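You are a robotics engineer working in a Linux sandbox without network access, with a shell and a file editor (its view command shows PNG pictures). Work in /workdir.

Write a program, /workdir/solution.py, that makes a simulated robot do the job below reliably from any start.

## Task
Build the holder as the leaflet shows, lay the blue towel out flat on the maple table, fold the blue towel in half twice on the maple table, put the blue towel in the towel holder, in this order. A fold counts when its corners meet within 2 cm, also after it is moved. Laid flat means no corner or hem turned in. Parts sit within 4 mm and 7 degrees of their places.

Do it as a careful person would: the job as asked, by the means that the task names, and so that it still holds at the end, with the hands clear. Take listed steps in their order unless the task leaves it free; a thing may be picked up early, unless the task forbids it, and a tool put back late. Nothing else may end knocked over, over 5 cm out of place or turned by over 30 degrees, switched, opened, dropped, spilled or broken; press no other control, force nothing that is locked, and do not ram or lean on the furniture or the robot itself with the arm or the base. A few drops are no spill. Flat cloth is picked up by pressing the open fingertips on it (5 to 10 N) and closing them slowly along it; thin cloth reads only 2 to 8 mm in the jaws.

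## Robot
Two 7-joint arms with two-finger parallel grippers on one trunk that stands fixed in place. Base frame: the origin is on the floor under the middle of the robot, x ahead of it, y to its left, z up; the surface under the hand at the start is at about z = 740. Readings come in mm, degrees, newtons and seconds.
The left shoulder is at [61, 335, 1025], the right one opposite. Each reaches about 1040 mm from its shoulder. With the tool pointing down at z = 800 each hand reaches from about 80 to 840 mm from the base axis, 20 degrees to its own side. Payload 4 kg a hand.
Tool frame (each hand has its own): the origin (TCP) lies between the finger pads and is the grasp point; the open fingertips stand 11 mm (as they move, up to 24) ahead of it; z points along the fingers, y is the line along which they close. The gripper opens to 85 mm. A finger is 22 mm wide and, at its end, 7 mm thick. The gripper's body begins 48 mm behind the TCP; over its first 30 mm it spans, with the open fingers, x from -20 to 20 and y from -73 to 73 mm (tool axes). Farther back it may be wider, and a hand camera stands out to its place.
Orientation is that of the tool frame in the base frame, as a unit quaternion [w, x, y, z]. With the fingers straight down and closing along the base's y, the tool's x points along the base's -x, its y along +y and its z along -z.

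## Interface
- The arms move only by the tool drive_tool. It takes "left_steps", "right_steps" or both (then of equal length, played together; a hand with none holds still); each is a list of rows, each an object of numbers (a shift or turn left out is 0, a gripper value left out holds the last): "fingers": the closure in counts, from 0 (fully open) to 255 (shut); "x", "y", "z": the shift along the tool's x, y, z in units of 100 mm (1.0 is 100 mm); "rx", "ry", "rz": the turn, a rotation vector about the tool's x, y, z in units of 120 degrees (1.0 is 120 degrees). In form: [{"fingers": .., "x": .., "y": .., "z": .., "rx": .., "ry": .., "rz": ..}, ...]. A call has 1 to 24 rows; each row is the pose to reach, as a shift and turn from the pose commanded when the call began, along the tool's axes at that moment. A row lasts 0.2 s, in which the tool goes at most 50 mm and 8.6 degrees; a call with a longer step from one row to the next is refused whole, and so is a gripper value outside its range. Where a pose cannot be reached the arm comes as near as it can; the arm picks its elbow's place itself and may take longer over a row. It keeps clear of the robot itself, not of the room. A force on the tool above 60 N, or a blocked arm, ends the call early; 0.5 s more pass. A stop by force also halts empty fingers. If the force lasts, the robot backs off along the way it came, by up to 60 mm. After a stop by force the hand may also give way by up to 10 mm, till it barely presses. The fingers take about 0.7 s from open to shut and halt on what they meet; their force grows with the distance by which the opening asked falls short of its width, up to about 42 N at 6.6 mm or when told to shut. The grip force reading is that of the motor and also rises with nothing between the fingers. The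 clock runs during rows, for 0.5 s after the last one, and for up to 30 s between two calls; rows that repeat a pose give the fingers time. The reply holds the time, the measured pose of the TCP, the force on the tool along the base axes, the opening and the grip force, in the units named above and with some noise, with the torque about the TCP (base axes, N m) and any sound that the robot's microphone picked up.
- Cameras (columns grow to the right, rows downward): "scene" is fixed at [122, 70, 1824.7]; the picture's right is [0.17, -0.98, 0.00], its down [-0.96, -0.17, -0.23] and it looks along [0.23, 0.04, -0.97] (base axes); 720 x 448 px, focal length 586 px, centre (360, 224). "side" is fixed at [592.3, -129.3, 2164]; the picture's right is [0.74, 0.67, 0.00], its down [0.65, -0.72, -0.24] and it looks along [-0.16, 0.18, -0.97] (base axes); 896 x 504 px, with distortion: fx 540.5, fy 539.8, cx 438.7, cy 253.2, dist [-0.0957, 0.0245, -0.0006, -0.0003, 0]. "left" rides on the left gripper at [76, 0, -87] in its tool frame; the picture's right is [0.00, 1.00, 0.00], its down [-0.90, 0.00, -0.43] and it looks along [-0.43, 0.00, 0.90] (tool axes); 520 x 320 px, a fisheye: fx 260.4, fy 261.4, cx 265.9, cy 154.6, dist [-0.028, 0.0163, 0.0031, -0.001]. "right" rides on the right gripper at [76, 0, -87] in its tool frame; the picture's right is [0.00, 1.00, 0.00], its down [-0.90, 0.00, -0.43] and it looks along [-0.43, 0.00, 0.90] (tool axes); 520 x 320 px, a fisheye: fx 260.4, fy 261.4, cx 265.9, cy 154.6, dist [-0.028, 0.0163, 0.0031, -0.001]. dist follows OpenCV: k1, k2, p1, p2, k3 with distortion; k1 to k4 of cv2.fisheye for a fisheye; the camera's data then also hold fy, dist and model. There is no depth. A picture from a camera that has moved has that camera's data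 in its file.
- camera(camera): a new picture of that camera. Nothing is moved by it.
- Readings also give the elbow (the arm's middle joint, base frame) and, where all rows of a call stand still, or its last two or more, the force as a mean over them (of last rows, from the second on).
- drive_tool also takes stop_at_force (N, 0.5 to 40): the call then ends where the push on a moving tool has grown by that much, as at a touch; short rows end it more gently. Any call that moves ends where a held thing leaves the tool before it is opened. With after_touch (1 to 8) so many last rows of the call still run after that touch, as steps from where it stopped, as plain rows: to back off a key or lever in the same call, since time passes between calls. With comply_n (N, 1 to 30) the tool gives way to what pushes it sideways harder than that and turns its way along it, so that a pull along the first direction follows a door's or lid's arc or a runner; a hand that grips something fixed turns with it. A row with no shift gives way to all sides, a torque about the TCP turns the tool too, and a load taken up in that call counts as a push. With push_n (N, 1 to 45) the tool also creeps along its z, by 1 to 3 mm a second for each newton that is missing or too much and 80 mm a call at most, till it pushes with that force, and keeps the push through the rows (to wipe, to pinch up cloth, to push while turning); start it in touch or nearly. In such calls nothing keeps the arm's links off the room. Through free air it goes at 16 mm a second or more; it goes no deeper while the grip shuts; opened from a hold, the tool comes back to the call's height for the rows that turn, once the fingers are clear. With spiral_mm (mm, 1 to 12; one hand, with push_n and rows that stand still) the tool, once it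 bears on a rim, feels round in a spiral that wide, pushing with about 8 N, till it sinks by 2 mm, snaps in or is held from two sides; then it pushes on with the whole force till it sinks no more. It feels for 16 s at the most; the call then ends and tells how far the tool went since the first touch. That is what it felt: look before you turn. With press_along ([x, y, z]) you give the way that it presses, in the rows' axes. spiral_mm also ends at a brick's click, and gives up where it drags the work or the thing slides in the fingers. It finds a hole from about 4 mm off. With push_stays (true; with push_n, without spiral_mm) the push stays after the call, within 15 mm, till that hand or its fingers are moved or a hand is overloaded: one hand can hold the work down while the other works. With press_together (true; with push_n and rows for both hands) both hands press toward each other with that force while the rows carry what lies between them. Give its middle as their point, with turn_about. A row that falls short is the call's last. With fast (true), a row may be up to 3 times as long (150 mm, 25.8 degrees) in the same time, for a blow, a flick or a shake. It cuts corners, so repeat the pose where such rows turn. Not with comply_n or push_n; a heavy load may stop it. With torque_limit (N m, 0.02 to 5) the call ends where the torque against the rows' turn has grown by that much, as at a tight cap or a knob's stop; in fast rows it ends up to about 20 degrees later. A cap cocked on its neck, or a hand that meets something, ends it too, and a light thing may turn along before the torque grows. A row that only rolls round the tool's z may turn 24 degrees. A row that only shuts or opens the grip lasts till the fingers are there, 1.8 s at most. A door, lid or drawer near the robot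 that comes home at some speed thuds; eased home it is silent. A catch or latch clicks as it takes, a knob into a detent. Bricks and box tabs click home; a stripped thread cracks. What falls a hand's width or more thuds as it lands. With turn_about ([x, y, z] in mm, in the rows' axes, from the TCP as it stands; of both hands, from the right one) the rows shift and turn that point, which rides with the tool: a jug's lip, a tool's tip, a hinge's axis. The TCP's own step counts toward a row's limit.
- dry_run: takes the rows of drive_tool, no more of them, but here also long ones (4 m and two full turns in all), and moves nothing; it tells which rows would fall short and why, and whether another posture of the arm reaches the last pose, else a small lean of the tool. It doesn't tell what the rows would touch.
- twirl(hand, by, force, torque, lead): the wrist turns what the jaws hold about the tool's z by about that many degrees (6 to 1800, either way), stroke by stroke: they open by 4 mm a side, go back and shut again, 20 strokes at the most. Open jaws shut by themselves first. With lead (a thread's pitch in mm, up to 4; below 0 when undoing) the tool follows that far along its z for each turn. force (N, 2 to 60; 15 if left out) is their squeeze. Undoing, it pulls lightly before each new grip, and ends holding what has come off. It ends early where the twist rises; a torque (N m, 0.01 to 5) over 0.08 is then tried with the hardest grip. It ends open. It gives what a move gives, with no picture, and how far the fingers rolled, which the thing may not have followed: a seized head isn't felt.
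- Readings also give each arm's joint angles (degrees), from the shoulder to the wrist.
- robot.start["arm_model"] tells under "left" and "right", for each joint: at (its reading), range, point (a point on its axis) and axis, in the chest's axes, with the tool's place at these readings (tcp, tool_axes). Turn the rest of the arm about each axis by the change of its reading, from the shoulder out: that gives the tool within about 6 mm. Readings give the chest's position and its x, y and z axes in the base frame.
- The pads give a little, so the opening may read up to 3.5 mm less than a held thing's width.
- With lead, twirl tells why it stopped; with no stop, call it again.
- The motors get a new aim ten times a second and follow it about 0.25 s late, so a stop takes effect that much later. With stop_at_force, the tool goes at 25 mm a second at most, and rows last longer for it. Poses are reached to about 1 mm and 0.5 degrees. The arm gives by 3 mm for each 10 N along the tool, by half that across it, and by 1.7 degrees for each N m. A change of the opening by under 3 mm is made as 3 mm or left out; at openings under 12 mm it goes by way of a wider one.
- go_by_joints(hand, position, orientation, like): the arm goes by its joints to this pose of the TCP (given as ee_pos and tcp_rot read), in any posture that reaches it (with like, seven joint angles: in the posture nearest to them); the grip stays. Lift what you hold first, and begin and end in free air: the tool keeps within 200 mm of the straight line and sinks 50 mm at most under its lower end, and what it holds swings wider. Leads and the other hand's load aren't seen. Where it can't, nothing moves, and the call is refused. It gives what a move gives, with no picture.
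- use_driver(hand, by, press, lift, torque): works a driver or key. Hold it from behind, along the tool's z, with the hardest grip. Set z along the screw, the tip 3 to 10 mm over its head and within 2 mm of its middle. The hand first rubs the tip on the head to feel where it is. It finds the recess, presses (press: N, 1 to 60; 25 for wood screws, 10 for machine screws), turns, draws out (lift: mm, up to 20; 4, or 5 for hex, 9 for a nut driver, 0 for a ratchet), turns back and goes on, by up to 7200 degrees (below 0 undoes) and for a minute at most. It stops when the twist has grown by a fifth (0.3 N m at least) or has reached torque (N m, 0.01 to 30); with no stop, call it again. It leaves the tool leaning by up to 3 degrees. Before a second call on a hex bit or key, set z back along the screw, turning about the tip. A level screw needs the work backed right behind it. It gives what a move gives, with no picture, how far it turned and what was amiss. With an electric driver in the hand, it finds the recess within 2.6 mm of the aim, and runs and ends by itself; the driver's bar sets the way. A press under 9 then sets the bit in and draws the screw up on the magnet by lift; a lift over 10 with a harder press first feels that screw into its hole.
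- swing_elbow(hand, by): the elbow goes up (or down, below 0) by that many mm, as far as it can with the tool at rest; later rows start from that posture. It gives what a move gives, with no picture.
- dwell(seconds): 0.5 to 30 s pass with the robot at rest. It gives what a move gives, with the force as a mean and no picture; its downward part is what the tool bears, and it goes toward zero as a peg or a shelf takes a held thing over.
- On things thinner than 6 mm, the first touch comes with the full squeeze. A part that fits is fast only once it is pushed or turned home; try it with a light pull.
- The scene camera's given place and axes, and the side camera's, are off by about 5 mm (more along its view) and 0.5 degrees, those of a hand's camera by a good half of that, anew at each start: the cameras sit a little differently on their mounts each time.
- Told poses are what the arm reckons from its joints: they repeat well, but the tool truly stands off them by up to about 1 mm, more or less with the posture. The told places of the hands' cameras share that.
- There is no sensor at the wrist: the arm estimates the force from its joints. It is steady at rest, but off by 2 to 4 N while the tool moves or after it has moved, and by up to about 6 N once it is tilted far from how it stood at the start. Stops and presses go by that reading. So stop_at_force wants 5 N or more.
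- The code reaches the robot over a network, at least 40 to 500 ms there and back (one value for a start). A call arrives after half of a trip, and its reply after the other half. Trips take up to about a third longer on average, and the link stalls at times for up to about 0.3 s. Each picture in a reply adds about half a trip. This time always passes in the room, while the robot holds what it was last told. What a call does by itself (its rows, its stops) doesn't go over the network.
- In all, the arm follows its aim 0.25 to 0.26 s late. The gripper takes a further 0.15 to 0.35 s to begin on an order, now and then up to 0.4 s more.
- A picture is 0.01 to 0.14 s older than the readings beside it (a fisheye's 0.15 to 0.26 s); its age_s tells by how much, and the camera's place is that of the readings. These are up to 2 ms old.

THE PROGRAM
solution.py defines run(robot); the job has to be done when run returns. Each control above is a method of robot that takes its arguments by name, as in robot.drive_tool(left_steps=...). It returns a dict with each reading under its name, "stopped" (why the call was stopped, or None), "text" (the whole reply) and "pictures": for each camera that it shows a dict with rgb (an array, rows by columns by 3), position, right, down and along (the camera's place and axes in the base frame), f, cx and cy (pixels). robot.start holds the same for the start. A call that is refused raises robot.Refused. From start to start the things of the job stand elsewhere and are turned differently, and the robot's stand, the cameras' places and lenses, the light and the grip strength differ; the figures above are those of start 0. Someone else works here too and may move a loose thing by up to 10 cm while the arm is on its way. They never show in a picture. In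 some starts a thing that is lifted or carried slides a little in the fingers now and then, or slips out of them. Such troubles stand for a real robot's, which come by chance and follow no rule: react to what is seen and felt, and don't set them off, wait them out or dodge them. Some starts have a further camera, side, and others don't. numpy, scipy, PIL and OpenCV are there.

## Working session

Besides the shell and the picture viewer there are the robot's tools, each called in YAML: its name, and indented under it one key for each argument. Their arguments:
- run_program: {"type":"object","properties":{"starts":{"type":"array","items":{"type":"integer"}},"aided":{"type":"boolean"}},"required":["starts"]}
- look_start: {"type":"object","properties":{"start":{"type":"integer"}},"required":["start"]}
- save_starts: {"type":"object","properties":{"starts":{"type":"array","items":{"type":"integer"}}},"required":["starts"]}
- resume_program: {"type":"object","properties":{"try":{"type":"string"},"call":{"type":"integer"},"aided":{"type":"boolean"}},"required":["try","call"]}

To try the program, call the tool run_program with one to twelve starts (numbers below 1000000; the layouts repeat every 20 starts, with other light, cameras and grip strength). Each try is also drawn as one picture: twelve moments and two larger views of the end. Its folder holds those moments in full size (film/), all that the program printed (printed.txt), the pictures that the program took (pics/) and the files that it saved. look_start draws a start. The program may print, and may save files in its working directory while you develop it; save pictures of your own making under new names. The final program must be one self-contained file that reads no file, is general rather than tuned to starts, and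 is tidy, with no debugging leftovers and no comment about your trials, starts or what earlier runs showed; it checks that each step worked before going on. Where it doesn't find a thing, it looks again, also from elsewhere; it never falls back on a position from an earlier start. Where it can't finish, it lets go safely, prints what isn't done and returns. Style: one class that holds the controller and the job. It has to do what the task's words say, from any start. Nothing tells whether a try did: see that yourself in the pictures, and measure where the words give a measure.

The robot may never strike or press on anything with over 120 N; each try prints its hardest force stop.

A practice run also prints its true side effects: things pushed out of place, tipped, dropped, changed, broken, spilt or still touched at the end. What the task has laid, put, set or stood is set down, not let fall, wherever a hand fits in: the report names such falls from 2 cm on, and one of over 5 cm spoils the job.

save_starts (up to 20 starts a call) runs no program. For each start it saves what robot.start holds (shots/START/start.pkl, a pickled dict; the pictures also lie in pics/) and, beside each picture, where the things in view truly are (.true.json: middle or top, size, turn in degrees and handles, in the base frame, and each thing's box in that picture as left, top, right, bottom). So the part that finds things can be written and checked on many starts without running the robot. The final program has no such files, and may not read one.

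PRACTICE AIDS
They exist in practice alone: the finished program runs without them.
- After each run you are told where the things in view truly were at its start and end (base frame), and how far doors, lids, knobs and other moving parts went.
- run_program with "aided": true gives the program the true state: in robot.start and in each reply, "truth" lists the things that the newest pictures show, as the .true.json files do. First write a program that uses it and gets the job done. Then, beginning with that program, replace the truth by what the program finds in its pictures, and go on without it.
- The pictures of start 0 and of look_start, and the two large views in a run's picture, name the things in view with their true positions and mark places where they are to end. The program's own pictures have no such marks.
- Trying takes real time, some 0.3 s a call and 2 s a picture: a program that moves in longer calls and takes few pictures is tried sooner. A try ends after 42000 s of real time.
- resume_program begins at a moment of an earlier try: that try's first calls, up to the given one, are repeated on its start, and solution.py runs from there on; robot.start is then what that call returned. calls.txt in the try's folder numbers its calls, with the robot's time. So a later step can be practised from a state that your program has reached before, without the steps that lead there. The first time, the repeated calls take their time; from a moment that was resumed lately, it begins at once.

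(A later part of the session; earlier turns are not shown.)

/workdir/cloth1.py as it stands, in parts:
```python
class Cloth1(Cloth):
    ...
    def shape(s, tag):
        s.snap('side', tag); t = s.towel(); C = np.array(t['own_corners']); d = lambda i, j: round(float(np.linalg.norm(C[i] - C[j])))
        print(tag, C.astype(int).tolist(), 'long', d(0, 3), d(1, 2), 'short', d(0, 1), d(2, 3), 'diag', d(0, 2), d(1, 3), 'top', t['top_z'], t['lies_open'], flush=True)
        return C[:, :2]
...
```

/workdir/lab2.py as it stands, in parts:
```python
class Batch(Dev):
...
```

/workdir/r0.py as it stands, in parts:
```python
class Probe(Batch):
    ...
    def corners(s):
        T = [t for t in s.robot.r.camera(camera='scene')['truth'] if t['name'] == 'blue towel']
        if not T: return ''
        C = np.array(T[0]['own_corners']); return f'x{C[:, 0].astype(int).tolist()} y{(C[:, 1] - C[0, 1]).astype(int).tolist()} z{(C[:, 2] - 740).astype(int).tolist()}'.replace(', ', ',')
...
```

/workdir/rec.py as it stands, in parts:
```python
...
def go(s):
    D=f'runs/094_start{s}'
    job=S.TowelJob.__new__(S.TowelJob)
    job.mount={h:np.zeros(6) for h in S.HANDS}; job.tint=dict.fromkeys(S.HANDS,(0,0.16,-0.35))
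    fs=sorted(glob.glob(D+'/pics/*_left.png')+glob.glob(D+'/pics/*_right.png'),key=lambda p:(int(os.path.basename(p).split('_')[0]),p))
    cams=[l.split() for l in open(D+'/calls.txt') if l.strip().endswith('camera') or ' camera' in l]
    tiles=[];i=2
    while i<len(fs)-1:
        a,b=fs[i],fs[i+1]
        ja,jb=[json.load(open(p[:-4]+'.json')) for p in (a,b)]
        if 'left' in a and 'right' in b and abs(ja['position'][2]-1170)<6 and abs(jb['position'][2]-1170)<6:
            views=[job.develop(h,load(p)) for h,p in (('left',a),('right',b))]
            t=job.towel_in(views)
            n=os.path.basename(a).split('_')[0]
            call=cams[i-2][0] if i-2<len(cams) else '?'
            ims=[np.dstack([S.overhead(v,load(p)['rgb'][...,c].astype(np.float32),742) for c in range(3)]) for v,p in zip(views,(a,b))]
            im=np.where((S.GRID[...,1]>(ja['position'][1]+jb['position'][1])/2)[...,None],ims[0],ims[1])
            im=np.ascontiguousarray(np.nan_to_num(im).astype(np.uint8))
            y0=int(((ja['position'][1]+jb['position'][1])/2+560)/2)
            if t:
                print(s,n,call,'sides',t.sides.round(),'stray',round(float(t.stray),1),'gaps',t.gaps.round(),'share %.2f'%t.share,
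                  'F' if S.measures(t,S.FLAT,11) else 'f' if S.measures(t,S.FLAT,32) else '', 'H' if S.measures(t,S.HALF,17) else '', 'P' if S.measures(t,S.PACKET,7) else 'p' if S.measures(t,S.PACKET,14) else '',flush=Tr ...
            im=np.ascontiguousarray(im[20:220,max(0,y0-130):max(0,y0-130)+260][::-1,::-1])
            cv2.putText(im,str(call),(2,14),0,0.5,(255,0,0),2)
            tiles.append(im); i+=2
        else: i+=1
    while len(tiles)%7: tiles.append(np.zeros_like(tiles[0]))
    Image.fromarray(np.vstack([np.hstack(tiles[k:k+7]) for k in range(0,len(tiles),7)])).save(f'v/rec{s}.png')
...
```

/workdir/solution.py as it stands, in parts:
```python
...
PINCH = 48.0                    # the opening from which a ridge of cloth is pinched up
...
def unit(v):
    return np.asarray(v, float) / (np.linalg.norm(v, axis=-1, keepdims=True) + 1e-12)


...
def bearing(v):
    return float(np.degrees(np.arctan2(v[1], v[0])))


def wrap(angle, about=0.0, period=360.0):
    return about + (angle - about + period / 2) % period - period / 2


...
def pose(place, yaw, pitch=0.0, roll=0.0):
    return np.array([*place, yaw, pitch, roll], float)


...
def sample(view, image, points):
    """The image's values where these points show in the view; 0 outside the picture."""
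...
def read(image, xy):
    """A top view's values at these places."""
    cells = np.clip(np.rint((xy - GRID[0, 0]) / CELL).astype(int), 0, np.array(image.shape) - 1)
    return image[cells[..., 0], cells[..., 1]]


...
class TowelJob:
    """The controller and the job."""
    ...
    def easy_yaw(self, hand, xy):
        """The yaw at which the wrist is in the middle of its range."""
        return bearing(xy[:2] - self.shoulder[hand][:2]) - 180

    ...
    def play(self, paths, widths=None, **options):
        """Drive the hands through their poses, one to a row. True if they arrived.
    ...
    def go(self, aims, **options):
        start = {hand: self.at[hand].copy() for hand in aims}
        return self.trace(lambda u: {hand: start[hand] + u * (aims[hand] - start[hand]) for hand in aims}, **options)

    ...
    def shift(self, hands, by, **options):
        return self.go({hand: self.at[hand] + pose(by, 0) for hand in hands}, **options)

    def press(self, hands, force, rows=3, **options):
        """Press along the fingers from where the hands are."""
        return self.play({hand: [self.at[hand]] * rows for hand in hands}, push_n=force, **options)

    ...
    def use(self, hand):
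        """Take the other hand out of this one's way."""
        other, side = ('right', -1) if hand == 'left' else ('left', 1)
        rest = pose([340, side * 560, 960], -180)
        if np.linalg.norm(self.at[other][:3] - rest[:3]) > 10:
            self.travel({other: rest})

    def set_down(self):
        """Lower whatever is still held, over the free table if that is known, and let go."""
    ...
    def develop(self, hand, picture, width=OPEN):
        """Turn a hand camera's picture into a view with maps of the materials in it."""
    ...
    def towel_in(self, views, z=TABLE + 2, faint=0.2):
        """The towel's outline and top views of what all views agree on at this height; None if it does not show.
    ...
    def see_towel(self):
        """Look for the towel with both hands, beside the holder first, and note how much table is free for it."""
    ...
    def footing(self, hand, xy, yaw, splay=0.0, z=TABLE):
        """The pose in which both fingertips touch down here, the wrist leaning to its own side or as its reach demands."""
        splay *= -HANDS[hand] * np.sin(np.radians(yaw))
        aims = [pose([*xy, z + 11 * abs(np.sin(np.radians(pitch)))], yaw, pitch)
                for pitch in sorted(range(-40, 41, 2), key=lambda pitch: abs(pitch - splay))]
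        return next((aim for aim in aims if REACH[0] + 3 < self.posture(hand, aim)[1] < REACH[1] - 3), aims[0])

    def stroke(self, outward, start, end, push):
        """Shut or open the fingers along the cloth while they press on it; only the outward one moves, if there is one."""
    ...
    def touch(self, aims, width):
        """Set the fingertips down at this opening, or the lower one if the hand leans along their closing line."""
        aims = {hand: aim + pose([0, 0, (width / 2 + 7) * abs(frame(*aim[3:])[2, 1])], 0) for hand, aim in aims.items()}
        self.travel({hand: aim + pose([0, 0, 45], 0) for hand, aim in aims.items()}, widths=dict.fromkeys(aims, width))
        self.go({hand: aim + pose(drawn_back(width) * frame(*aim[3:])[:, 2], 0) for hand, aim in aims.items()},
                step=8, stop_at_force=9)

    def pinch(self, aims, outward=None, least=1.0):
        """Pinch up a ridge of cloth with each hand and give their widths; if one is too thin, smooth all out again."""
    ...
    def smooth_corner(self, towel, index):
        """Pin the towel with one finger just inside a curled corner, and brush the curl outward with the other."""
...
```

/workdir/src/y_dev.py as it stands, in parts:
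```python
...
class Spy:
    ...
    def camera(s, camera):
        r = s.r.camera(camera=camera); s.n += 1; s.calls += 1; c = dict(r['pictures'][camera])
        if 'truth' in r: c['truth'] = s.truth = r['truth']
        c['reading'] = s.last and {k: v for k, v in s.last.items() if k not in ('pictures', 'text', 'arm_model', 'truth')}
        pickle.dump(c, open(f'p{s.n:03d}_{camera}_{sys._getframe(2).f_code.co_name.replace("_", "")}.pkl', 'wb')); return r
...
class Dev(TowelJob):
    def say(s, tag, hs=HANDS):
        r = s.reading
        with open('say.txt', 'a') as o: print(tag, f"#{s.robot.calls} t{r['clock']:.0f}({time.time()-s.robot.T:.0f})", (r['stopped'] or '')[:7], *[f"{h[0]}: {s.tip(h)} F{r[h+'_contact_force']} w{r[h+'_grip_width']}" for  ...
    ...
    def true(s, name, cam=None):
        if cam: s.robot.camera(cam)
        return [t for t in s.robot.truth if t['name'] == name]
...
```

```bash
cd /workdir; cat > rec2.py <<'EOF'
import json, numpy as np, cv2
from PIL import Image
import solution as S
job=S.TowelJob.__new__(S.TowelJob)
job.mount={h:np.zeros(6) for h in S.HANDS}; job.tint=dict.fromkeys(S.HANDS,(0,0.16,-0.35))
import glob,os
def load(p):
    d=json.load(open(p[:-4]+'.json')); d['rgb']=np.array(Image.open(p).convert('RGB')); return d
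L=[(511,n) for n in (252,279,302,336,359,373,398,424,461,473,496,509,533,584,620,656)]+[(514,n) for n in (234,258,271,305,317,345,397,445)]+[(517,n) for n in (292,317,330,376,424,476,499,535)]
T=[]
for s,n in L:
    D=f'runs/094_start{s}/pics/'
    fs=sorted(glob.glob(D+'*_right.png'),key=lambda p:int(os.path.basename(p).split('_')[0]))
    b=next(p for p in fs if int(os.path.basename(p).split('_')[0])>=n)
    a=D+f'{n:03d}_left.png'
    pa=load(a); vs=[job.develop('left',pa),job.develop('right',load(b))]
    t=job.towel_in(vs); c=t.corners[2]-[20,20]
    g=np.stack(np.meshgrid(np.arange(55,-55,-0.5),np.arange(55,-55,-0.5),indexing='ij'),-1)+c
    P=np.dstack([g,np.full(g.shape[:2],742.)])
    im=np.dstack([np.asarray(S.sample(vs[0],pa['rgb'][...,k].astype(np.float32),P)).reshape(220,220) for k in range(3)])
    im=np.ascontiguousarray(np.nan_to_num(im).astype(np.uint8)); cv2.putText(im,f'{s} {n}',(2,14),0,0.5,(255,0,0),2); T.append(im)
Image.fromarray(np.vstack([np.hstack(T[k:k+8]) for k in range(0,len(T),8)])).save('v/rc.png')
EOF
python rec2.py; cat mock.py | head -60; cat strip.py | head -40; grep -n "range(40)" src/*.py
```

```text
"""Kinematic stand-in for smoke tests: python mock.py layout [layout...]"""
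import sys,os,pickle,json,glob,numpy as np,cv2,importlib.util,io,contextlib,traceback
from scipy.spatial.transform import Rotation as Ro
sp=importlib.util.spec_from_file_location('sol','/workdir/solution.py'); S=importlib.util.module_from_spec(sp); sp.loader.exec_module(S)
class Mock:
    class Refused(Exception): pass
    def __init__(s,n):
        st=pickle.load(open(f'/workdir/shots/{n}/start.pkl','rb')); T={}
        for f in glob.glob(f'/workdir/shots/{n}/**/*.true.json',recursive=True):
            j=json.load(open(f))
            for t in (j if isinstance(j,list) else j['things']):
                if 'centre' in t: T[(t['name'],tuple(t['centre']))]=t
        s.T=list(T.values()); s.P={}
        for i,t in enumerate(s.T):
            sz={'towel holder':S.BASE,'side slat':S.SIDE,'cross slat':S.CROSS,'slat board':(290,140,12)}.get(t['name'])
            if sz: s.P[i]=S.standing(sz,t['centre'][:2],752 if sz[1]==10 else 740,t['yaw']+90)
            if t['name']=='towel holder': s.base=s.P[i]
        s.towel=S.standing((392,275,2),(390,[t for t in s.T if t['name']=='blue towel'][0]['centre'][1]),740,88)
        s.H={h:dict(p=np.array(st[h+'_ee_pos']),R=np.diag([-1.,1,-1]),w=85.,yaw=0.,held=None) for h in S.HANDS}
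        for h in S.HANDS: s.H[h]['R']=S.frame(-180); s.H[h]['yaw']=-180.
        s.t=0; s.calls=0; s.pics=0; s.start=s.read(); s.start['truth']=s.truth()
    def truth(s):
        for i,p in s.P.items(): s.T[i]=dict(s.T[i],centre=p.middle.round().tolist(),yaw=p.yaw-90,tilt=0)
        return [dict(t,own_corners=[[0,0,0]]*4,top_z=750) for t in s.T]
    def read(s,stopped=None):
        r={'stopped':stopped,'text':'','clock':s.t,'chest position':[0,0,1025]}
        for h,H in s.H.items():
            sh=np.array([61,335 if h=='left' else -335,1025]); w=H['p']-309*H['R'][:,2]; q=S.bearing(w-sh)-180-H['yaw']
            far=np.linalg.norm(w-sh); lean=np.degrees(np.arccos((w-sh)[2]/far)-np.arccos(np.clip((421**2+far**2-314**2)/(842*far),-1,1)))
            if s.calls>3 and lean<3: print('   MOCK lean',h,round(lean),H['p'].round(),s.calls)
            if s.calls>3 and (abs(q)>178 or not 262<np.linalg.norm(w-sh)<712): print('   MOCK reach',h,round(q),round(np.linalg.norm(w-sh)),H['p'].round())
            r.update({h+'_ee_pos':H['p'].tolist(),h+'_tcp_rot':np.roll(Ro.from_matrix(H['R']).as_quat(),1).tolist(),h+'_grip_width':H['w'],h+'_contact_force':[0,0,0],h+'_elbow':sh.tolist(),h+'_joint angles':[0,20,0,0,0,70]+[q if h=='left' else -q]})
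        return r
    def dwell(s,seconds): s.t+=seconds; return s.read()
    def drive_tool(s,stop_at_force=None,push_n=None,**k):
        stopped=None; s.calls+=1
        for h,H in s.H.items():
            rows=k.get(h+'_steps')
            if not rows: continue
            assert 1<=len(rows)<=24; p0,R0=H['p'].copy(),H['R'].copy()
            for r in rows:
                p=p0+R0@np.array([r['x'],r['y'],r['z']])*100; R=R0@Ro.from_rotvec(np.array([r['rx'],r['ry'],r['rz']])*120,degrees=True).as_matrix()
                if np.linalg.norm(p-H['p'])>50.01*(3 if k.get('fast') else 1) or S.angle_between(R,H['R'])>8.61*(3 if k.get('fast') else 1): raise s.Refused(f'step {np.linalg.norm(p-H["p"])} {S.angle_between(R,H["R"])}')
                H['p'],H['R']=p,R; H['yaw']=S.wrap(Ro.from_matrix(R*[-1,1,-1]).as_euler('ZXY',degrees=True)[0],H['yaw']); tip=p+24*R[:,2]
                if 'fingers' in r:
                    H['w']=85*(1-r['fingers']/255)
                    if H['w']>11: H['held']=None
                    elif H['held'] is None:
                        for P in s.P.values():
                            if P.size[1]==10 and np.linalg.norm((P.middle-tip)[:2])<8 and tip[2]<815: H['held']=(P,tip[2]-P.middle[2]); H['rel']=R.T@P.axes
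                    H['w']=10. if H['held'] else max(H['w'],2.5 if s.towel.size[0]>300 else 5)
                if H['held']:
                    P,dz=H['held']; P.middle=tip-[0,0,dz]; P.axes=R@H['rel']; P.yaw=S.bearing(P.axes[:,0]); d=(P.middle-s.base.middle)@s.base.axes
                    if stop_at_force:
                        floor=(747 if np.hypot(d[0],abs(d[1])-98)<2 else 753 if abs(abs(d[1])-98)<2 else 759) if P.size==S.SIDE else (759 if np.hypot(d[0]-110,d[1])<2 else 783 if abs(d[0]-110)<2 else 807)
                        e=floor-(P.middle[2]-P.size[2]/2)
                        if e>0: H['p'][2]+=e; P.middle[2]+=e; stopped='force'; break
            if h=='right' and abs(H["w"]-23)<0.2 and H['p'][2]<805 and 'fingers' in rows[0] and s.H['left']['p'][2]<805 and abs(s.H["left"]["w"]-23)<0.2:
                m=(s.H['left']['p']+H['p'])[:2]/2; L=s.towel.size[0]
                s.towel=S.standing((275,195,2),m+[0,75],740,0) if L>300 else S.standing((195,137,2),m+[0,55],740,0) if not S.inside(s.base,m) else S.standing((195,137,2),S.local(s.base,-18),760,s.base.yaw)
"""src -> final solution.py"""
import glob,re,sys
t=''.join(open(f).read() for f in sorted(glob.glob('src/[a-x]_*.py')))
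t=re.sub(r'(?m)^ *self\.(say|cn|begin)\(.*\n','',t)
open(sys.argv[1] if len(sys.argv)>1 else 'solution.py','w').write(t)
src/e_towel.py:305:        for attempt in range(40):
```

View /workdir/v/rc.png

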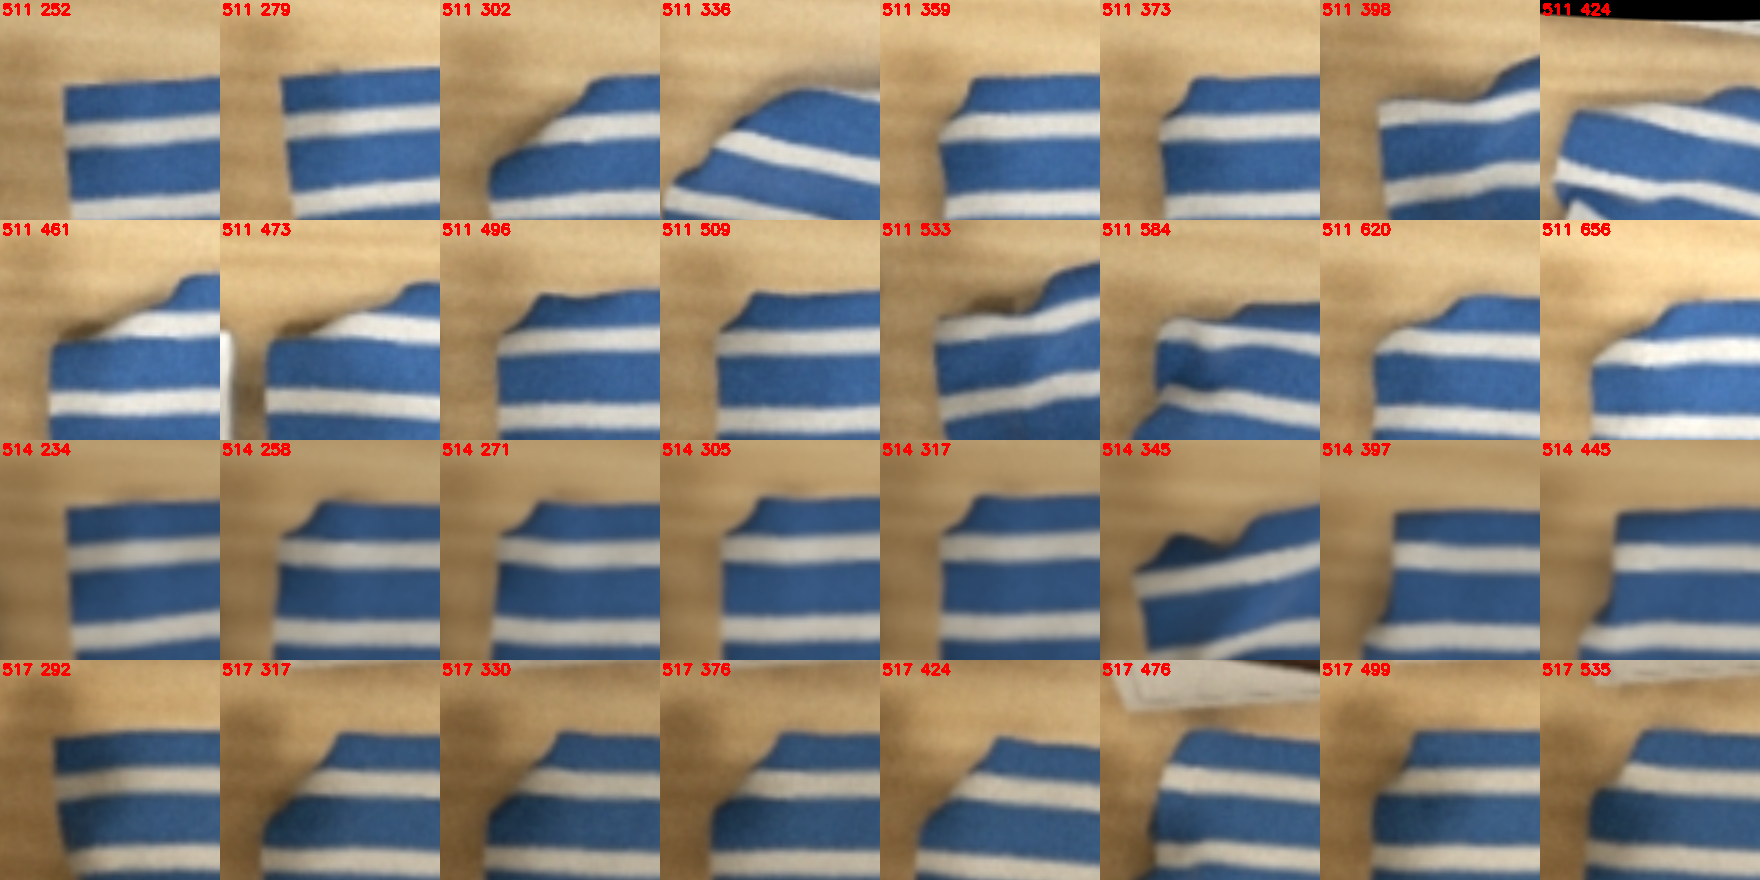

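```bash
cd /workdir; sed -i 's/for attempt in range(40):/for attempt in range(120):/' src/e_towel.py; python strip.py; cp solution.py old/final_b.py; diff old/final_a.py old/final_b.py; cat mk2.sh; cat src/y_dev.py; cat lab2.py | head -60; for d in $(ls runs | tail -32 | head -21); do echo $d $(stat -c %y runs/$d/calls.txt | cut -c12-19) $(wc -l < runs/$d/calls.txt); done
```

```text
1358c1358
<         for attempt in range(40):
---
>         for attempt in range(120):
#!/bin/bash
cd /workdir; cat src/[a-x]_*.py src/y_dev.py lab2.py $1 > solution.py; python -c "import solution"


import pickle, time, sys
np.set_printoptions(precision=1, suppress=True, linewidth=200)
class Spy:
    def __init__(s, robot):
        s.r = robot; s.Refused = robot.Refused; s.start = robot.start; s.n = 0; s.calls = 0; s.truth = robot.start.get('truth'); s.T = time.time(); s.last = None
        if 'left_ee_pos' not in s.start or 'chest position' not in s.start: s.start = s.dwell(seconds=0.5)
    def camera(s, camera):
        r = s.r.camera(camera=camera); s.n += 1; s.calls += 1; c = dict(r['pictures'][camera])
        if 'truth' in r: c['truth'] = s.truth = r['truth']
        c['reading'] = s.last and {k: v for k, v in s.last.items() if k not in ('pictures', 'text', 'arm_model', 'truth')}
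        pickle.dump(c, open(f'p{s.n:03d}_{camera}_{sys._getframe(2).f_code.co_name.replace("_", "")}.pkl', 'wb')); return r
    def __getattr__(s, name):
        def f(**k):
            r = getattr(s.r, name)(**k); s.calls += 1
            if 'left_ee_pos' in r: s.last = r
            with open('log.txt', 'a') as o: o.write(f"#{s.calls} {sys._getframe(1).f_code.co_name} { {a: b for a, b in k.items() if 'steps' not in a} } {r['text']}\n")
            return r
        return f
class Dev(TowelJob):
    def say(s, tag, hs=HANDS):
        r = s.reading
        with open('say.txt', 'a') as o: print(tag, f"#{s.robot.calls} t{r['clock']:.0f}({time.time()-s.robot.T:.0f})", (r['stopped'] or '')[:7], *[f"{h[0]}: {s.tip(h)} F{r[h+'_contact_force']} w{r[h+'_grip_width']}" for h in hs], file=o)
    inject = 0; rng = None
    def play(s, paths, widths=None, **k):
        h = next(iter(paths))
        if s.inject and h in s.held and s.held[h] > 2 and not k and not widths and len(paths[h]) > 4:
            s.rng = s.rng or np.random.default_rng(int(s.robot.start['left_ee_pos'][0] * 1000 + s.robot.start['pictures']['left']['f'] * 100))
            if s.rng.random() < 0.3:
                s.inject -= 1; i = int(s.rng.integers(2, len(paths[h]))); w = s.held.pop(h) + 6
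                TowelJob.play(s, {h: paths[h][:i + 1]}, {h: [0] * (i - 1) + [w + 12] * 2}); s.say('INJECT', [h]); s.held = {}
                raise InterruptedError(s.tip(h)[:2])
        return TowelJob.play(s, paths, widths, **k)
    def true(s, name, cam=None):
        if cam: s.robot.camera(cam)
        return [t for t in s.robot.truth if t['name'] == name]
    def layout(s):
        B = s.true('slat board')[0]['centre']
        L = [(360,461),(397,461),(392,469),(395,462),(367,467),(367,461),(390,461),(380,465),(380,415),(371,460),(369,470),(405,469),(380,468),(364,569),(359,466),(409,411),(384,466),(372,567),(396,462),(385,520)]
        return int(np.argmin(np.linalg.norm(np.array(L) - B[:2], axis=1)))
    def towel_in(s, views, *a):
        t = TowelJob.towel_in(s, views, *a); T = s.true('blue towel') if s.robot.truth else []
        m = f'SEE p{s.robot.n} ' + (f'stray {t.stray:.0f} gaps {t.gaps.round()} sides {t.sides.round()} mid {t.middle.round()}' if t else 'none')
        if T:
            C = np.array(T[0]['own_corners']); d = lambda i, j: round(float(np.linalg.norm(C[i] - C[j])))
            m += f" | open {T[0]['lies_open']} top {T[0]['top_z']:.0f} L {d(0,3)} {d(1,2)} S {d(0,1)} {d(2,3)} D {d(0,2)} {d(1,3)} {(C - [0,0,740]).astype(int).tolist()}".replace(', ', ',')
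        s.say(m, []); return t
    def cn(s, tag='', cam='scene'):
        r = s.robot.r.camera(camera=cam); T = [t for t in r['truth'] if t['name'] == 'blue towel']
        if not T: s.say(tag + ' unseen', []); return None
        C = np.array(T[0]['own_corners']); d = lambda i, j: round(float(np.linalg.norm(C[i] - C[j])))
        s.say(f"{tag} open {T[0]['lies_open']} top {T[0]['top_z']:.0f} L {d(0,3)} {d(1,2)} S {d(0,1)} {d(2,3)} D {d(0,2)} {d(1,3)} {(C - [0,0,740]).astype(int).tolist()}".replace(', ', ','), []); return C
    def load(s, mounts):
        s.mount = {h: np.array(m) for h, m in mounts.items()}; s.calibrated = set(HANDS); s.robot.truth = s.robot.r.camera(camera='scene')['truth']
        B = [t for t in s.true('towel holder') if 'centre' in t][0]; s.base = standing(BASE, B['centre'][:2], TABLE, B['yaw'] + 90)
class Batch(Dev):
    ims = []; stage = ''; limit = 3300; assemble = True
    def note(s, tag, extra='', T=None):
        if not s.robot.truth: return
        T = [t for t in (T or s.robot.r.camera(camera='scene')['truth']) if t['name'] == 'blue towel']
        with open('note.txt', 'a') as o: print(repr((tag, s.robot.calls, T[0]['own_corners'] if T else None, [s.width(h) for h in HANDS], T[0]['top_z'] if T else 0, extra)), file=o)
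    def pic(s, tag, hand='left'): s.robot.camera(hand); s.note('pic', (tag, s.robot.n), s.robot.truth)
    def cn(s, tag):
        if s.stage in '234' and tag in ('closed', 'hung', 'low') or s.stage + tag in ('4over', '4free', '2tent'): s.note(s.stage + tag)
        if s.stage == '2' and tag in ('tent', 'lifted') or s.stage in '34' and tag == 'closed': s.pic(s.stage + tag)
    def begin(s, stage, t):
        s.stage = stage
        s.note('at' + stage, t and (round(t.stray), t.sides.round().tolist()), s.robot.truth); s.say('BEGIN ' + stage, [])
        if time.time() - s.robot.T > s.limit and stage not in '245' and s.robot.truth: raise TimeoutError
    def find_slat(s, *a):
        if time.time() - s.robot.T > s.limit and s.robot.truth: raise TimeoutError
        return Dev.find_slat(s, *a)
    def build_holder(s):
        if s.assemble: Dev.build_holder(s); s.say('BUILT', [])
        else: [s.calibrate(hand) for hand in ('right', 'left')]
        open('mount.txt', 'w').write(repr({h: m.tolist() for h, m in s.mount.items()}))
089_start419 00:00:00 348
089_start420 00:00:00 356
089_start421 00:00:00 346
089_start422 00:00:00 328
089_start423 00:00:00 355
090_start444 00:00:00 323
090_start445 00:00:00 334
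090_start446 00:00:00 318
090_start447 00:00:00 269
090_start448 00:00:00 268
090_start449 00:00:00 269
090_start450 00:00:00 296
090_start451 00:00:00 277
090_start452 00:00:00 263
090_start453 00:00:00 205
090_start454 00:00:00 294
090_start455 00:00:00 305
091_start454 00:00:00 135
092_start454 00:00:00 185
093_start454 00:00:00 204
094_start508 00:00:00 407
```

```bash
cd /workdir; ls runs/093_start454; head -5 runs/093_start454/calls.txt; cat runs/093_start454/say.txt | cut -c1-150 | head -30; tail -40 runs/093_start454/solution.py; cat runs/092_start454/say.txt | cut -c1-120 | tail -4; grep "BUILT\|SEE" runs/090_start444/say.txt | cut -c1-80; sed -n 190,232p runs/094_start514/calls.txt | tr '\n' ';'
```

```text
V.txt
calls.txt
film
film.png
log.txt
mount.txt
note.txt
p001_left_seetowel.pkl
p002_right_seetowel.pkl
p003_left_seetowel.pkl
p004_right_seetowel.pkl
p005_left_seetowel.pkl
p006_right_seetowel.pkl
p007_left_seetowel.pkl
p008_right_seetowel.pkl
pics
printed.txt
say.txt
solution.py
1 5.2 s drive_tool
2 9.9 s drive_tool
3 10.0 s camera
4 12.0 s drive_tool
5 12.1 s camera
start #0 t268(1)  l: [409.9 208.1 746.6] F[0.0, -1.0, 1.1] w2.8 r: [409.   40.4 744.4] F[-1.5, -0.5, 0.2] w3.6
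lifted #1 t270(8)  l: [410.4 207.9 782.4] F[-0.6, -0.7, 0.4] w2.8 r: [408.6  40.5 780.8] F[0.0, 0.2, -0.9] w3.6
peeled #9 t286(63)  l: [409.8  -1.3 816.9] F[-0.4, -1.3, 1.7] w44.8 r: [ 340.3 -560.1  959. ] F[-1.3, -0.1, 2.0] w43.6
SEE p2 stray 69 gaps [ 9. 69.  5.  7.] sides [225. 285. 238. 239.] mid [404.  97.] | open 0.53 top 786 L 215 172 S 226 34 D 239 185 [[521,225,1],[295,
BEGIN O #14 t293(73) 
270.0 m3.54 s0.54 [520. 222.] 1.00 a180 i-90 [294. 214.] 0.86 a6 i-84 #14 t293(73) 
pinched {'right': 2.8} #23 t322(160) 
pinched {'left': 2.4} #30 t340(268) 
gap 178 #32 t345(310)  l: [ 312.1  150.  1146.6] F[1.7, -0.5, 0.0] w2.4 r: [ 488.4  150.1 1146.6] F[-4.1, -2.1, 1.8] w2.8
SEE p4 stray 27 gaps [ 4.  2.  7. 27.] sides [277. 401. 271. 366.] mid [384. 147.] | open 0.96 top 770 L 395 351 S 232 275 D 478 419 [[538,336,1],[307
BEGIN S #46 t375(493) 
SEE p6 stray 18 gaps [ 4.  3.  4. 18.] sides [277. 396. 269. 381.] mid [361. 183.] | open 0.98 top 759 L 397 361 S 246 275 D 478 440 [[517,368,1],[271
BEGIN O #58 t400(566) 
270.0 m3.94 s1.02 [202.  12.] 0.93 a-6 i84 [470. -26.] 1.00 a168 i78 #58 t400(566) 
pinched {'left': 3.2, 'right': 3.2} #65 t416(610) 
gap 178 #67 t421(632)  l: [ 310.9  149.2 1145.6] F[2.3, 0.2, 0.0] w3.2 r: [ 488.2  150.1 1146.4] F[-4.1, -1.3, 0.9] w3.2
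SEE p8 stray 10 gaps [ 8.  3.  2. 10.] sides [275. 369. 273. 395.] mid [409. 152.] | open 0.97 top 759 L 371 386 S 266 268 D 475 452 [[563,332,1],[297
BEGIN S #81 t451(728) 
    def cn(s, tag='', cam='scene'):
        r = s.robot.r.camera(camera=cam); T = [t for t in r['truth'] if t['name'] == 'blue towel']
        if not T: s.say(tag + ' unseen', []); return None
        C = np.array(T[0]['own_corners']); d = lambda i, j: round(float(np.linalg.norm(C[i] - C[j])))
        s.say(f"{tag} open {T[0]['lies_open']} top {T[0]['top_z']:.0f} L {d(0,3)} {d(1,2)} S {d(0,1)} {d(2,3)} D {d(0,2)} {d(1,3)} {(C - [0,0,740]).astype(int).tolist()}".replace(', ', ','), []); return C
    def load(s, mounts):
        s.mount = {h: np.array(m) for h, m in mounts.items()}; s.calibrated = set(HANDS); s.robot.truth = s.robot.r.camera(camera='scene')['truth']
        B = [t for t in s.true('towel holder') if 'centre' in t][0]; s.base = standing(BASE, B['centre'][:2], TABLE, B['yaw'] + 90)
class Batch(Dev):
    ims = []; stage = ''; limit = 3300; assemble = True
    def note(s, tag, extra='', T=None):
        if not s.robot.truth: return
        T = [t for t in (T or s.robot.r.camera(camera='scene')['truth']) if t['name'] == 'blue towel']
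        with open('note.txt', 'a') as o: print(repr((tag, s.robot.calls, T[0]['own_corners'] if T else None, [s.width(h) for h in HANDS], T[0]['top_z'] if T else 0, extra)), file=o)
    def pic(s, tag, hand='left'): s.robot.camera(hand); s.note('pic', (tag, s.robot.n), s.robot.truth)
    def cn(s, tag):
        if s.stage in '234' and tag in ('closed', 'hung', 'low') or s.stage + tag in ('4over', '4free', '2tent'): s.note(s.stage + tag)
        if s.stage == '2' and tag in ('tent', 'lifted') or s.stage in '34' and tag == 'closed': s.pic(s.stage + tag)
    def begin(s, stage, t):
        s.stage = stage
        s.note('at' + stage, t and (round(t.stray), t.sides.round().tolist()), s.robot.truth); s.say('BEGIN ' + stage, [])
        if time.time() - s.robot.T > s.limit and stage not in '245' and s.robot.truth: raise TimeoutError
    def find_slat(s, *a):
        if time.time() - s.robot.T > s.limit and s.robot.truth: raise TimeoutError
        return Dev.find_slat(s, *a)
    def build_holder(s):
        if s.assemble: Dev.build_holder(s); s.say('BUILT', [])
        else: [s.calibrate(hand) for hand in ('right', 'left')]
        open('mount.txt', 'w').write(repr({h: m.tolist() for h, m in s.mount.items()}))
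MOUNT = {'left': [-0.6378754892634761, 3.9750478838703867, 0.22043248152969597, 0.05243910918864164, 0.5356546363772038, 0.14406011538096555], 'right': [-2.356734197457107, -0.17158096053363392, 1.3591806313420014, 0.4161346326017079, -0.06948943252945979, -0.10803406254738898]}
def run(robot):
    J = Batch(Spy(robot)); J.limit = 650; open('V.txt', 'w').write('x')
    if J.robot.start['clock'] < 5: return J.run()
    J.load(MOUNT)
    h = max(local(J.base, a * BASE[0] / 2, BASE[1] / 2)[1] for a in (-1, 1)); J.lane = h, h + 480
    J.say('start')
    with suppress(TimeoutError):
        J.held.update(dict.fromkeys(HANDS, 1.0)); J.shift(HANDS, [0, 0, 36], step=10); J.say('lifted')
        J.peel(); J.say('peeled')
        J.pack_towel()
pinched {'left': 4.4, 'right': 2.8} #52 t364(688) 
gap 298 #54 t369(714)  l: [ 399.5  302.8 1022.8] F[0.3, -1.8, 0.1] w4.4 r: [ 400.3    4.3 1023.1] F[-0.7, 1.3, 0.8] w3.2
SEE p8 stray 57 gaps [ 2.  1. 17. 57.] sides [217. 394. 145. 240.] mid [464. 148.] | open 0.46 top 775 L 305 299 S 265 2
BEGIN O #70 t398(870) 
SEE p12 stray 37 gaps [37. 14. 22. 13.] sides [160. 214. 122. 232.] mid [386. 15
SEE p14 stray 24 gaps [9. 3. 6. 2.] sides [231. 386. 234. 368.] mid [398. 173.] 
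SEE p16 stray 7 gaps [5. 2. 2. 7.] sides [271. 392. 271. 393.] mid [394. 171.] |
SEE p18 stray 5 gaps [1. 1. 2. 5.] sides [275. 196. 275. 196.] mid [410. 146.] |
SEE p21 stray 6 gaps [4. 0. 6. 3.] sides [197. 137. 196. 141.] mid [430. 125.] |
SEE p24 stray 7 gaps [3. 0. 7. 1.] sides [197. 138. 196. 141.] mid [431. 127.] |
SEE p27 stray 8 gaps [2. 1. 8. 3.] sides [198. 138. 195. 143.] mid [431. 127.] |
SEE p29 stray 37 gaps [37.  9.  5. 18.] sides [153. 400. 129. 372.] mid [370. 17
SEE p31 stray 21 gaps [7. 3. 5. 1.] sides [114. 328. 122. 351.] mid [298. 192.] 
SEE p33 stray 33 gaps [10. 30. 12. 12.] sides [ 82. 357. 115. 358.] mid [289. 19
SEE p35 stray 68 gaps [ 9. 16. 27. 40.] sides [252. 393.  24. 333.] mid [462. 16
SEE p37 stray 45 gaps [13.  7. 22. 45.] sides [193. 328. 165. 323.] mid [474. 17
SEE p39 stray 59 gaps [ 2.  9.  5. 15.] sides [211. 316.  86. 272.] mid [419.  7
190 389.6 s drive_tool;191 390.8 s drive_tool;192 392.9 s drive_tool;193 394.2 s drive_tool;194 396.1 s drive_tool;195 396.3 s camera;196 396.6 s camera;197 399.7 s drive_tool;198 401.0 s drive_tool;199 403.9 s drive_tool;200 405.2 s drive_tool;201 408.9 s drive_tool;202 410.2 s drive_tool;203 411.7 s drive_tool;204 415.7 s drive_tool;205 417.0 s drive_tool;206 420.5 s drive_tool;207 421.8 s drive_tool;208 426.9 s drive_tool;209 428.6 s drive_tool;210 429.8 s drive_tool;211 433.7 s drive_tool;212 435.2 s drive_tool;213 436.6 s drive_tool;214 438.3 s drive_tool;215 439.6 s drive_tool;216 441.7 s drive_tool;217 441.9 s camera;218 442.2 s camera;219 446.6 s drive_tool;220 448.7 s drive_tool;221 450.7 s drive_tool;222 453.2 s drive_tool;223 454.5 s drive_tool;224 458.2 s drive_tool;225 460.4 s drive_tool;226 461.7 s drive_tool;227 463.8 s drive_tool;228 468.3 s drive_tool;229 468.4 s camera;230 468.8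 s camera;231 472.2 s drive_tool;232 475.1 s drive_tool;
```

```bash
cd /workdir; for s in 444 445 446 447 450; do grep "BUILT\|BEGIN" runs/090_start$s/say.txt | head -7 | cut -c1-30 | tr '\n' ';'; echo; done; sed -n 426,606p solution.py
```

```text
BEGIN O #26 t48(59) ;BEGIN O #57 t126(477) ;BEGIN 1 #82 t174(790) ;BEGIN 2 #102 t220(1038) ;BEGIN 3 #123 t262(1291) ;BEGIN 3 #144 t300(1481) ;BEGIN O #165 t340(1686) ;
BEGIN O #26 t49(59) ;BEGIN O #57 t130(489) ;BEGIN 1 #82 t178(809) ;BEGIN 2 #102 t230(1106) ;BEGIN O #102 t230(1106) ;BEGIN O #124 t270(1298) ;BEGIN O #146 t320(1509) ;
BEGIN O #26 t48(59) ;BEGIN O #57 t127(502) ;BEGIN 1 #82 t175(818) ;BEGIN 2 #102 t227(1109) ;BEGIN 3 #123 t270(1368) ;BEGIN 4 #144 t307(1577) ;BEGIN 5 #171 t351(1829) ;
BEGIN O #29 t60(73) ;BEGIN O #60 t132(450) ;BEGIN 1 #85 t183(787) ;BEGIN 2 #105 t234(1076) ;BEGIN 3 #126 t279(1370) ;BEGIN 4 #147 t318(1580) ;BEGIN O #147 t318(1580) ;
BEGIN O #28 t48(60) ;BEGIN O #59 t125(514) ;BEGIN O #82 t178(848) ;BEGIN 1 #107 t224(1145) ;BEGIN 2 #128 t283(1386) ;BEGIN 3 #149 t325(1654) ;BEGIN 4 #170 t363(1837) ;
    def vantage(self, hand, xy, height, yaw=None, slant=0.0, above=0.0):
        """A pose in which the camera, at this height, sees the place this far above the picture's middle."""
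        yaw, target = self.easy_yaw(hand, xy) if yaw is None else yaw, np.array([*xy, TABLE + 30])
        for pitch in sorted(range(-55, 16, 4), key=lambda pitch: abs(pitch + 25 - above - slant)):
            sight = frame(yaw, pitch + 25 - above)[:, 2]
            camera = target + sight * (height - target[2]) / sight[2]
            aim = pose(camera - frame(yaw, pitch) @ [76, 0, -87 - TIP], yaw, pitch)
            if self.reaches(hand, aim):
                break
        return aim

    def holding(self, hand, thing, grip):
        """The pose of a hand whose pose in the part's own axes is grip."""
        turned = thing.axes @ frame(*grip[3:]) * [-1, 1, -1]
        yaw, roll, pitch = Rotation.from_matrix(turned).as_euler('ZXY', degrees=True)
        aim = pose(thing.middle + thing.axes @ grip[:3], yaw, -pitch, roll)
        aim[3] = wrap(yaw, self.posture(hand, aim)[0] - 180)
        return aim

    def tool(self, hand, aim):
        """The TCP's place and axes for a pose, leaning as far as the arm's reach demands."""
        axes, arm = frame(*aim[3:]), aim[:3] - self.shoulder[hand]
        far, long = np.linalg.norm(arm), TIP + WRIST
        least, most = np.arccos(np.clip((far ** 2 + long ** 2 - np.square(REACH)) / (2 * long * far), -1, 1))
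        angle = np.arccos(np.clip(axes[:, 2] @ arm / far, -1, 1))
        lean = unit(np.cross(arm, axes[:, 2])) * (np.clip(angle, least, most) - angle)
        axes = Rotation.from_rotvec(lean).as_matrix() @ axes
        return aim[:3] - TIP * axes[:, 2], axes

    def play(self, paths, widths=None, **options):
        """Drive the hands through their poses, one to a row. True if they arrived.

        A load that leaves its hand raises InterruptedError with the place where that happened.
        """
        count = len(next(iter(paths.values())))
        for first in range(0, count, 24):
            span = range(first, min(count, first + 24))
            rows = {hand + '_steps': [] for hand in paths}
            last = dict(self.sent)
            for hand, i in product(paths, span):
                origin, start = self.sent[hand]
                place, axes = last[hand] = one_row(*last[hand], *self.tool(hand, paths[hand][i]))
                turn = Rotation.from_matrix(start.T @ axes).as_rotvec(degrees=True)
                values = np.concatenate([(place - origin) @ start / 100, turn / 120]).tolist()
                row = dict(zip(('x', 'y', 'z', 'rx', 'ry', 'rz'), values))
                if widths and hand in widths:
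                    row['fingers'] = float(np.clip(255 * (1 - np.broadcast_to(widths[hand], count)[i] / OPEN), 0, 255))
                rows[hand + '_steps'].append(row)
            self.reading = self.robot.drive_tool(**rows, **options)
            arrived = [self.arrived(hand, paths[hand][span[-1]], options.get('push_n')) for hand in paths]
            for hand, least in self.held.items():
                if self.width(hand) < least:
                    del self.held[hand]
                    raise InterruptedError(self.tip(hand)[:2])
            if not all(arrived):
                return False
        return True

    def arrived(self, hand, aim, push):
        """Note where a call has left the hand's aim, and tell whether it is the one asked for."""
        place, axes = self.tool(hand, aim)
        measured = np.array(self.reading[hand + '_ee_pos'])
        off, askew = np.linalg.norm(measured - place), angle_between(axes, self.axes(hand))
        if push and askew < 3:
            measured += 0.3 * push * axes[:, 2]         # the arm gives by this much
            self.at[hand], self.sent[hand] = pose(measured + TIP * axes[:, 2], *aim[3:]), (measured, axes)
        elif self.reading['stopped'] or off > 8 or askew > 3:
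            self.sync(hand)
            return False
        else:
            self.at[hand] = aim.copy()
            self.sent[hand] = place if off < 1.5 else measured, axes if askew < 0.7 else self.axes(hand)
        return not self.reading['stopped']

    def trace(self, curve, step=45.0, turn=8.0, hold=0, ease=False, widths=None, **options):
        """Follow a curve, which gives the hands' poses from 0 to 1, in rows of this step and turn."""
        knots = np.linspace(0, 1, 41)
        cost = np.full(40, 1e-6)
        for hand in curve(0):
            tools = [self.tool(hand, curve(u)[hand]) for u in knots]
            cost = np.maximum(cost, [max(np.linalg.norm(b[0] - a[0]) / step, angle_between(a[1], b[1]) / turn)
                                     for a, b in zip(tools, tools[1:])])
        total = np.concatenate([[0], np.cumsum(cost)])
        gains = np.ones(int(np.ceil(total[-1])) + 2 * ease)
        if ease and len(gains) > 4:
            gains[[0, 1, -2, -1]] = 1 / 3, 2 / 3, 2 / 3, 1 / 3
        rows = [curve(u) for u in np.interp(np.cumsum(gains) / gains.sum() * total[-1], total, knots)]
        rows += rows[-1:] * hold
        return self.play({hand: [row[hand] for row in rows] for hand in rows[0]}, widths, **options)

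    def go(self, aims, **options):
        start = {hand: self.at[hand].copy() for hand in aims}
        return self.trace(lambda u: {hand: start[hand] + u * (aims[hand] - start[hand]) for hand in aims}, **options)

    def carry(self, aims, apart=0.0, **options):
        """Take the hands to their poses, turning the line between them and keeping it this long on the way."""
        if len(aims) == 1:
            return self.go(aims, **options)
        start = {hand: self.at[hand].copy() for hand in HANDS}
        first, last = ((poses['left'] - poses['right'])[:2] for poses in (start, aims))

        def curve(u):
            gap = (1 - u) * np.linalg.norm(first) + u * np.linalg.norm(last)
            gap += max(0, apart - gap) * min(1, 6 * u, 6 * (1 - u))
            bulge = gap * heading(bearing(first) + u * wrap(bearing(last) - bearing(first))) - (1 - u) * first - u * last
            return {hand: (1 - u) * start[hand] + u * aims[hand] + pose([*(side * bulge / 2), 0], 0)
                    for hand, side in HANDS.items()}
        return self.trace(curve, **options)

    def shift(self, hands, by, **options):
        return self.go({hand: self.at[hand] + pose(by, 0) for hand in hands}, **options)

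    def press(self, hands, force, rows=3, **options):
        """Press along the fingers from where the hands are."""
        return self.play({hand: [self.at[hand]] * rows for hand in hands}, push_n=force, **options)

    def grip(self, hands, width):
        self.held = {hand: least for hand, least in self.held.items() if hand not in hands}
        self.play({hand: [self.at[hand]] * 3 for hand in hands}, {hand: width for hand in hands})

    def untangle(self, hand):
        """Bring an arm whose elbow has gone round the shoulder, or whose wrist has flipped, back to an upright posture."""
        joints = self.reading[hand + '_joint angles']
        if joints[1] > 0 and abs(joints[2]) < 120 and joints[5] > 0:
            return
        aim = pose([430, np.clip(self.at[hand][1], *self.shoulder[hand][1] + [-150, 150]), 980], self.at[hand][3])
        toward, _, lean = self.posture(hand, aim)
        twist = np.clip(toward - 180 - aim[3], -150, 150)
        aim[3] = toward - 180 - twist
        place, axes = self.tool(hand, aim)
        side = HANDS[hand]
        with suppress(self.robot.Refused):
            self.reading = self.robot.go_by_joints(
                hand=hand, position=place.tolist(), orientation=np.roll(Rotation.from_matrix(axes).as_quat(), 1).tolist(),
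                like=[float(-side * toward), float(lean), 0, 95, 0, 70, float(side * twist)])
            self.sync(hand)

    def raise_elbow(self, hand):
        """Swing an elbow that has strayed to the side back over the line from the shoulder to the wrist."""
        aside = heading(self.posture(hand, self.at[hand])[0] + 90)
        if abs((self.reading[hand + '_elbow'] - self.shoulder[hand])[:2] @ aside) > 130:
            with suppress(self.robot.Refused):
                self.reading = self.robot.swing_elbow(hand=hand, by=150)

    def travel(self, aims, **options):
        """Go to poses by way of a height that clears everything on the table."""
        def lifted(aim):
            return aim + pose([0, 0, max(0, CLEAR - aim[2])], 0)
        for _ in range(3):
            low = {hand: lifted(self.at[hand]) for hand in aims if self.at[hand][2] < CLEAR - 5}
            if low:
                self.go(low)
            for hand in aims:
                self.untangle(hand)
            down = {hand: aim for hand, aim in aims.items() if aim[2] < CLEAR}
            high = {hand: lifted(aim) for hand, aim in aims.items()}
            if self.carry(high, 230, **options) and (not down or self.go(down)):
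                return
        if any(np.linalg.norm(self.at[hand][:3] - aim[:3]) > 80 for hand, aim in aims.items()):
            raise RuntimeError('a hand could not get to its place')

    def use(self, hand):
        """Take the other hand out of this one's way."""
        other, side = ('right', -1) if hand == 'left' else ('left', 1)
        rest = pose([340, side * 560, 960], -180)
        if np.linalg.norm(self.at[other][:3] - rest[:3]) > 10:
            self.travel({other: rest})

    def set_down(self):
        """Lower whatever is still held, over the free table if that is known, and let go."""
        hands, self.held = list(self.held), {}
        if hands:
            xy = np.mean([self.at[hand][:2] for hand in hands], 0)
            if self.lane:
                self.shift(hands, [*(np.clip(xy, (330, self.lane[0] + 60), (520, self.lane[1] - 50)) - xy), 0])
            self.shift(hands, [0, 0, TABLE + 5 - min(self.at[hand][2] for hand in hands)], step=10, stop_at_force=9)
        for hand in HANDS:
            if self.at[hand][2] < CLEAR or hand in hands:
                self.let_go(hand, self.width(hand))

    # ------------------------------------------------------------------ seeing
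```

```bash
cd /workdir; cat > e70.py <<'EOF'
def run(robot):
    J = Batch(Spy(robot)); T0 = time.time()
    J.load({'left': [0.] * 6, 'right': [0.] * 6}); J.say('start')
    def state():
        t = J.see_towel(); T = J.true('blue towel', 'scene') or J.true('blue towel', 'left')
        C = np.array(T[0]['own_corners'])[:, :2]; c = t.corners[2]
        P = C[np.linalg.norm(C - c, axis=1).argmin()]
        o = unit(unit(c - t.corners[1]) + unit(c - t.corners[3]))
        J.say(f'corner {c} true {P} inward {(c - P) @ o:.1f} gap {t.gaps[2]:.1f}', [])
        return t, c, P, o, wrap(bearing(o) + 90, J.easy_yaw('left', c), 180)
    def roll(t, c, P, o, yaw):
        J.use('left'); J.touch({'left': J.footing('left', P + 7 * o, yaw)}, 0)
        J.press(['left'], 6); J.say('pressed', ['left'])
        J.shift(['left'], [*(-36 * o), 0], step=5, push_n=6); J.say('rolled', ['left']); J.robot.camera('left')
        J.shift(['left'], [0, 0, 60], step=20)
    def shake(t, c, P, o, yaw):
        J.use('left'); xy = c - 62 * o
        aim = J.footing('left', xy, wrap(bearing(o), J.easy_yaw('left', xy), 180))
        J.pinch({'left': aim}); J.shift(['left'], [0, 0, 30], step=20)
        a = J.at['left'].copy()
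        J.play({'left': [a + pose([*(-22 * s * o), 0], 0) for s in (1, -1, 1, -1, 1, -1, 0, 0)]}); J.robot.camera('left')
        J.go({'left': aim + pose([*(12 * o), 6], 0)}, step=10); J.press(['left'], 5)
        J.shift(['left'], [*(-25 * o), 0], step=5, push_n=5); J.held = {}
        J.stroke({'left': (0, 0)}, 0, PINCH + 10, 4); J.shift(['left'], [0, 0, 60], step=20)
    def scoop(t, c, P, o, yaw):
        J.use('left'); J.touch({'left': J.footing('left', P + 2 * o, wrap(bearing(o), J.easy_yaw('left', c), 180))}, PINCH)
        J.stroke({'left': (0, 0)}, PINCH, 0, 7); J.shift(['left'], [0, 0, 4], hold=2); J.say('scooped', ['left'])
        J.shift(['left'], [0, 0, -2]); J.stroke({'left': (0, 0)}, 0, PINCH + 10, 4); J.shift(['left'], [0, 0, 60], step=20)
    s = state()
    for move in (roll, scoop, shake):
        if time.time() - T0 > 230: break
        try: move(*s)
        except InterruptedError: J.set_down()
        J.say('after ' + move.__name__, []); s = state()
        if (s[1] - s[2]) @ s[3] < 12:
            if time.time() - T0 < 260 and s[0].gaps[2] > 5: J.smooth_corner(s[0], 2); J.say('smoothed', []); state()
            break
    print(open('say.txt').read())
EOF
./mk2.sh e70.py; python -m pyflakes solution.py 2>/dev/null | grep -i undefined; python - <<'EOF'
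import solution as S
print(S.Batch, S.run)
EOF
```

```text
<class 'solution.Batch'> <function run at 0x7fedcbc4c4a0>
```

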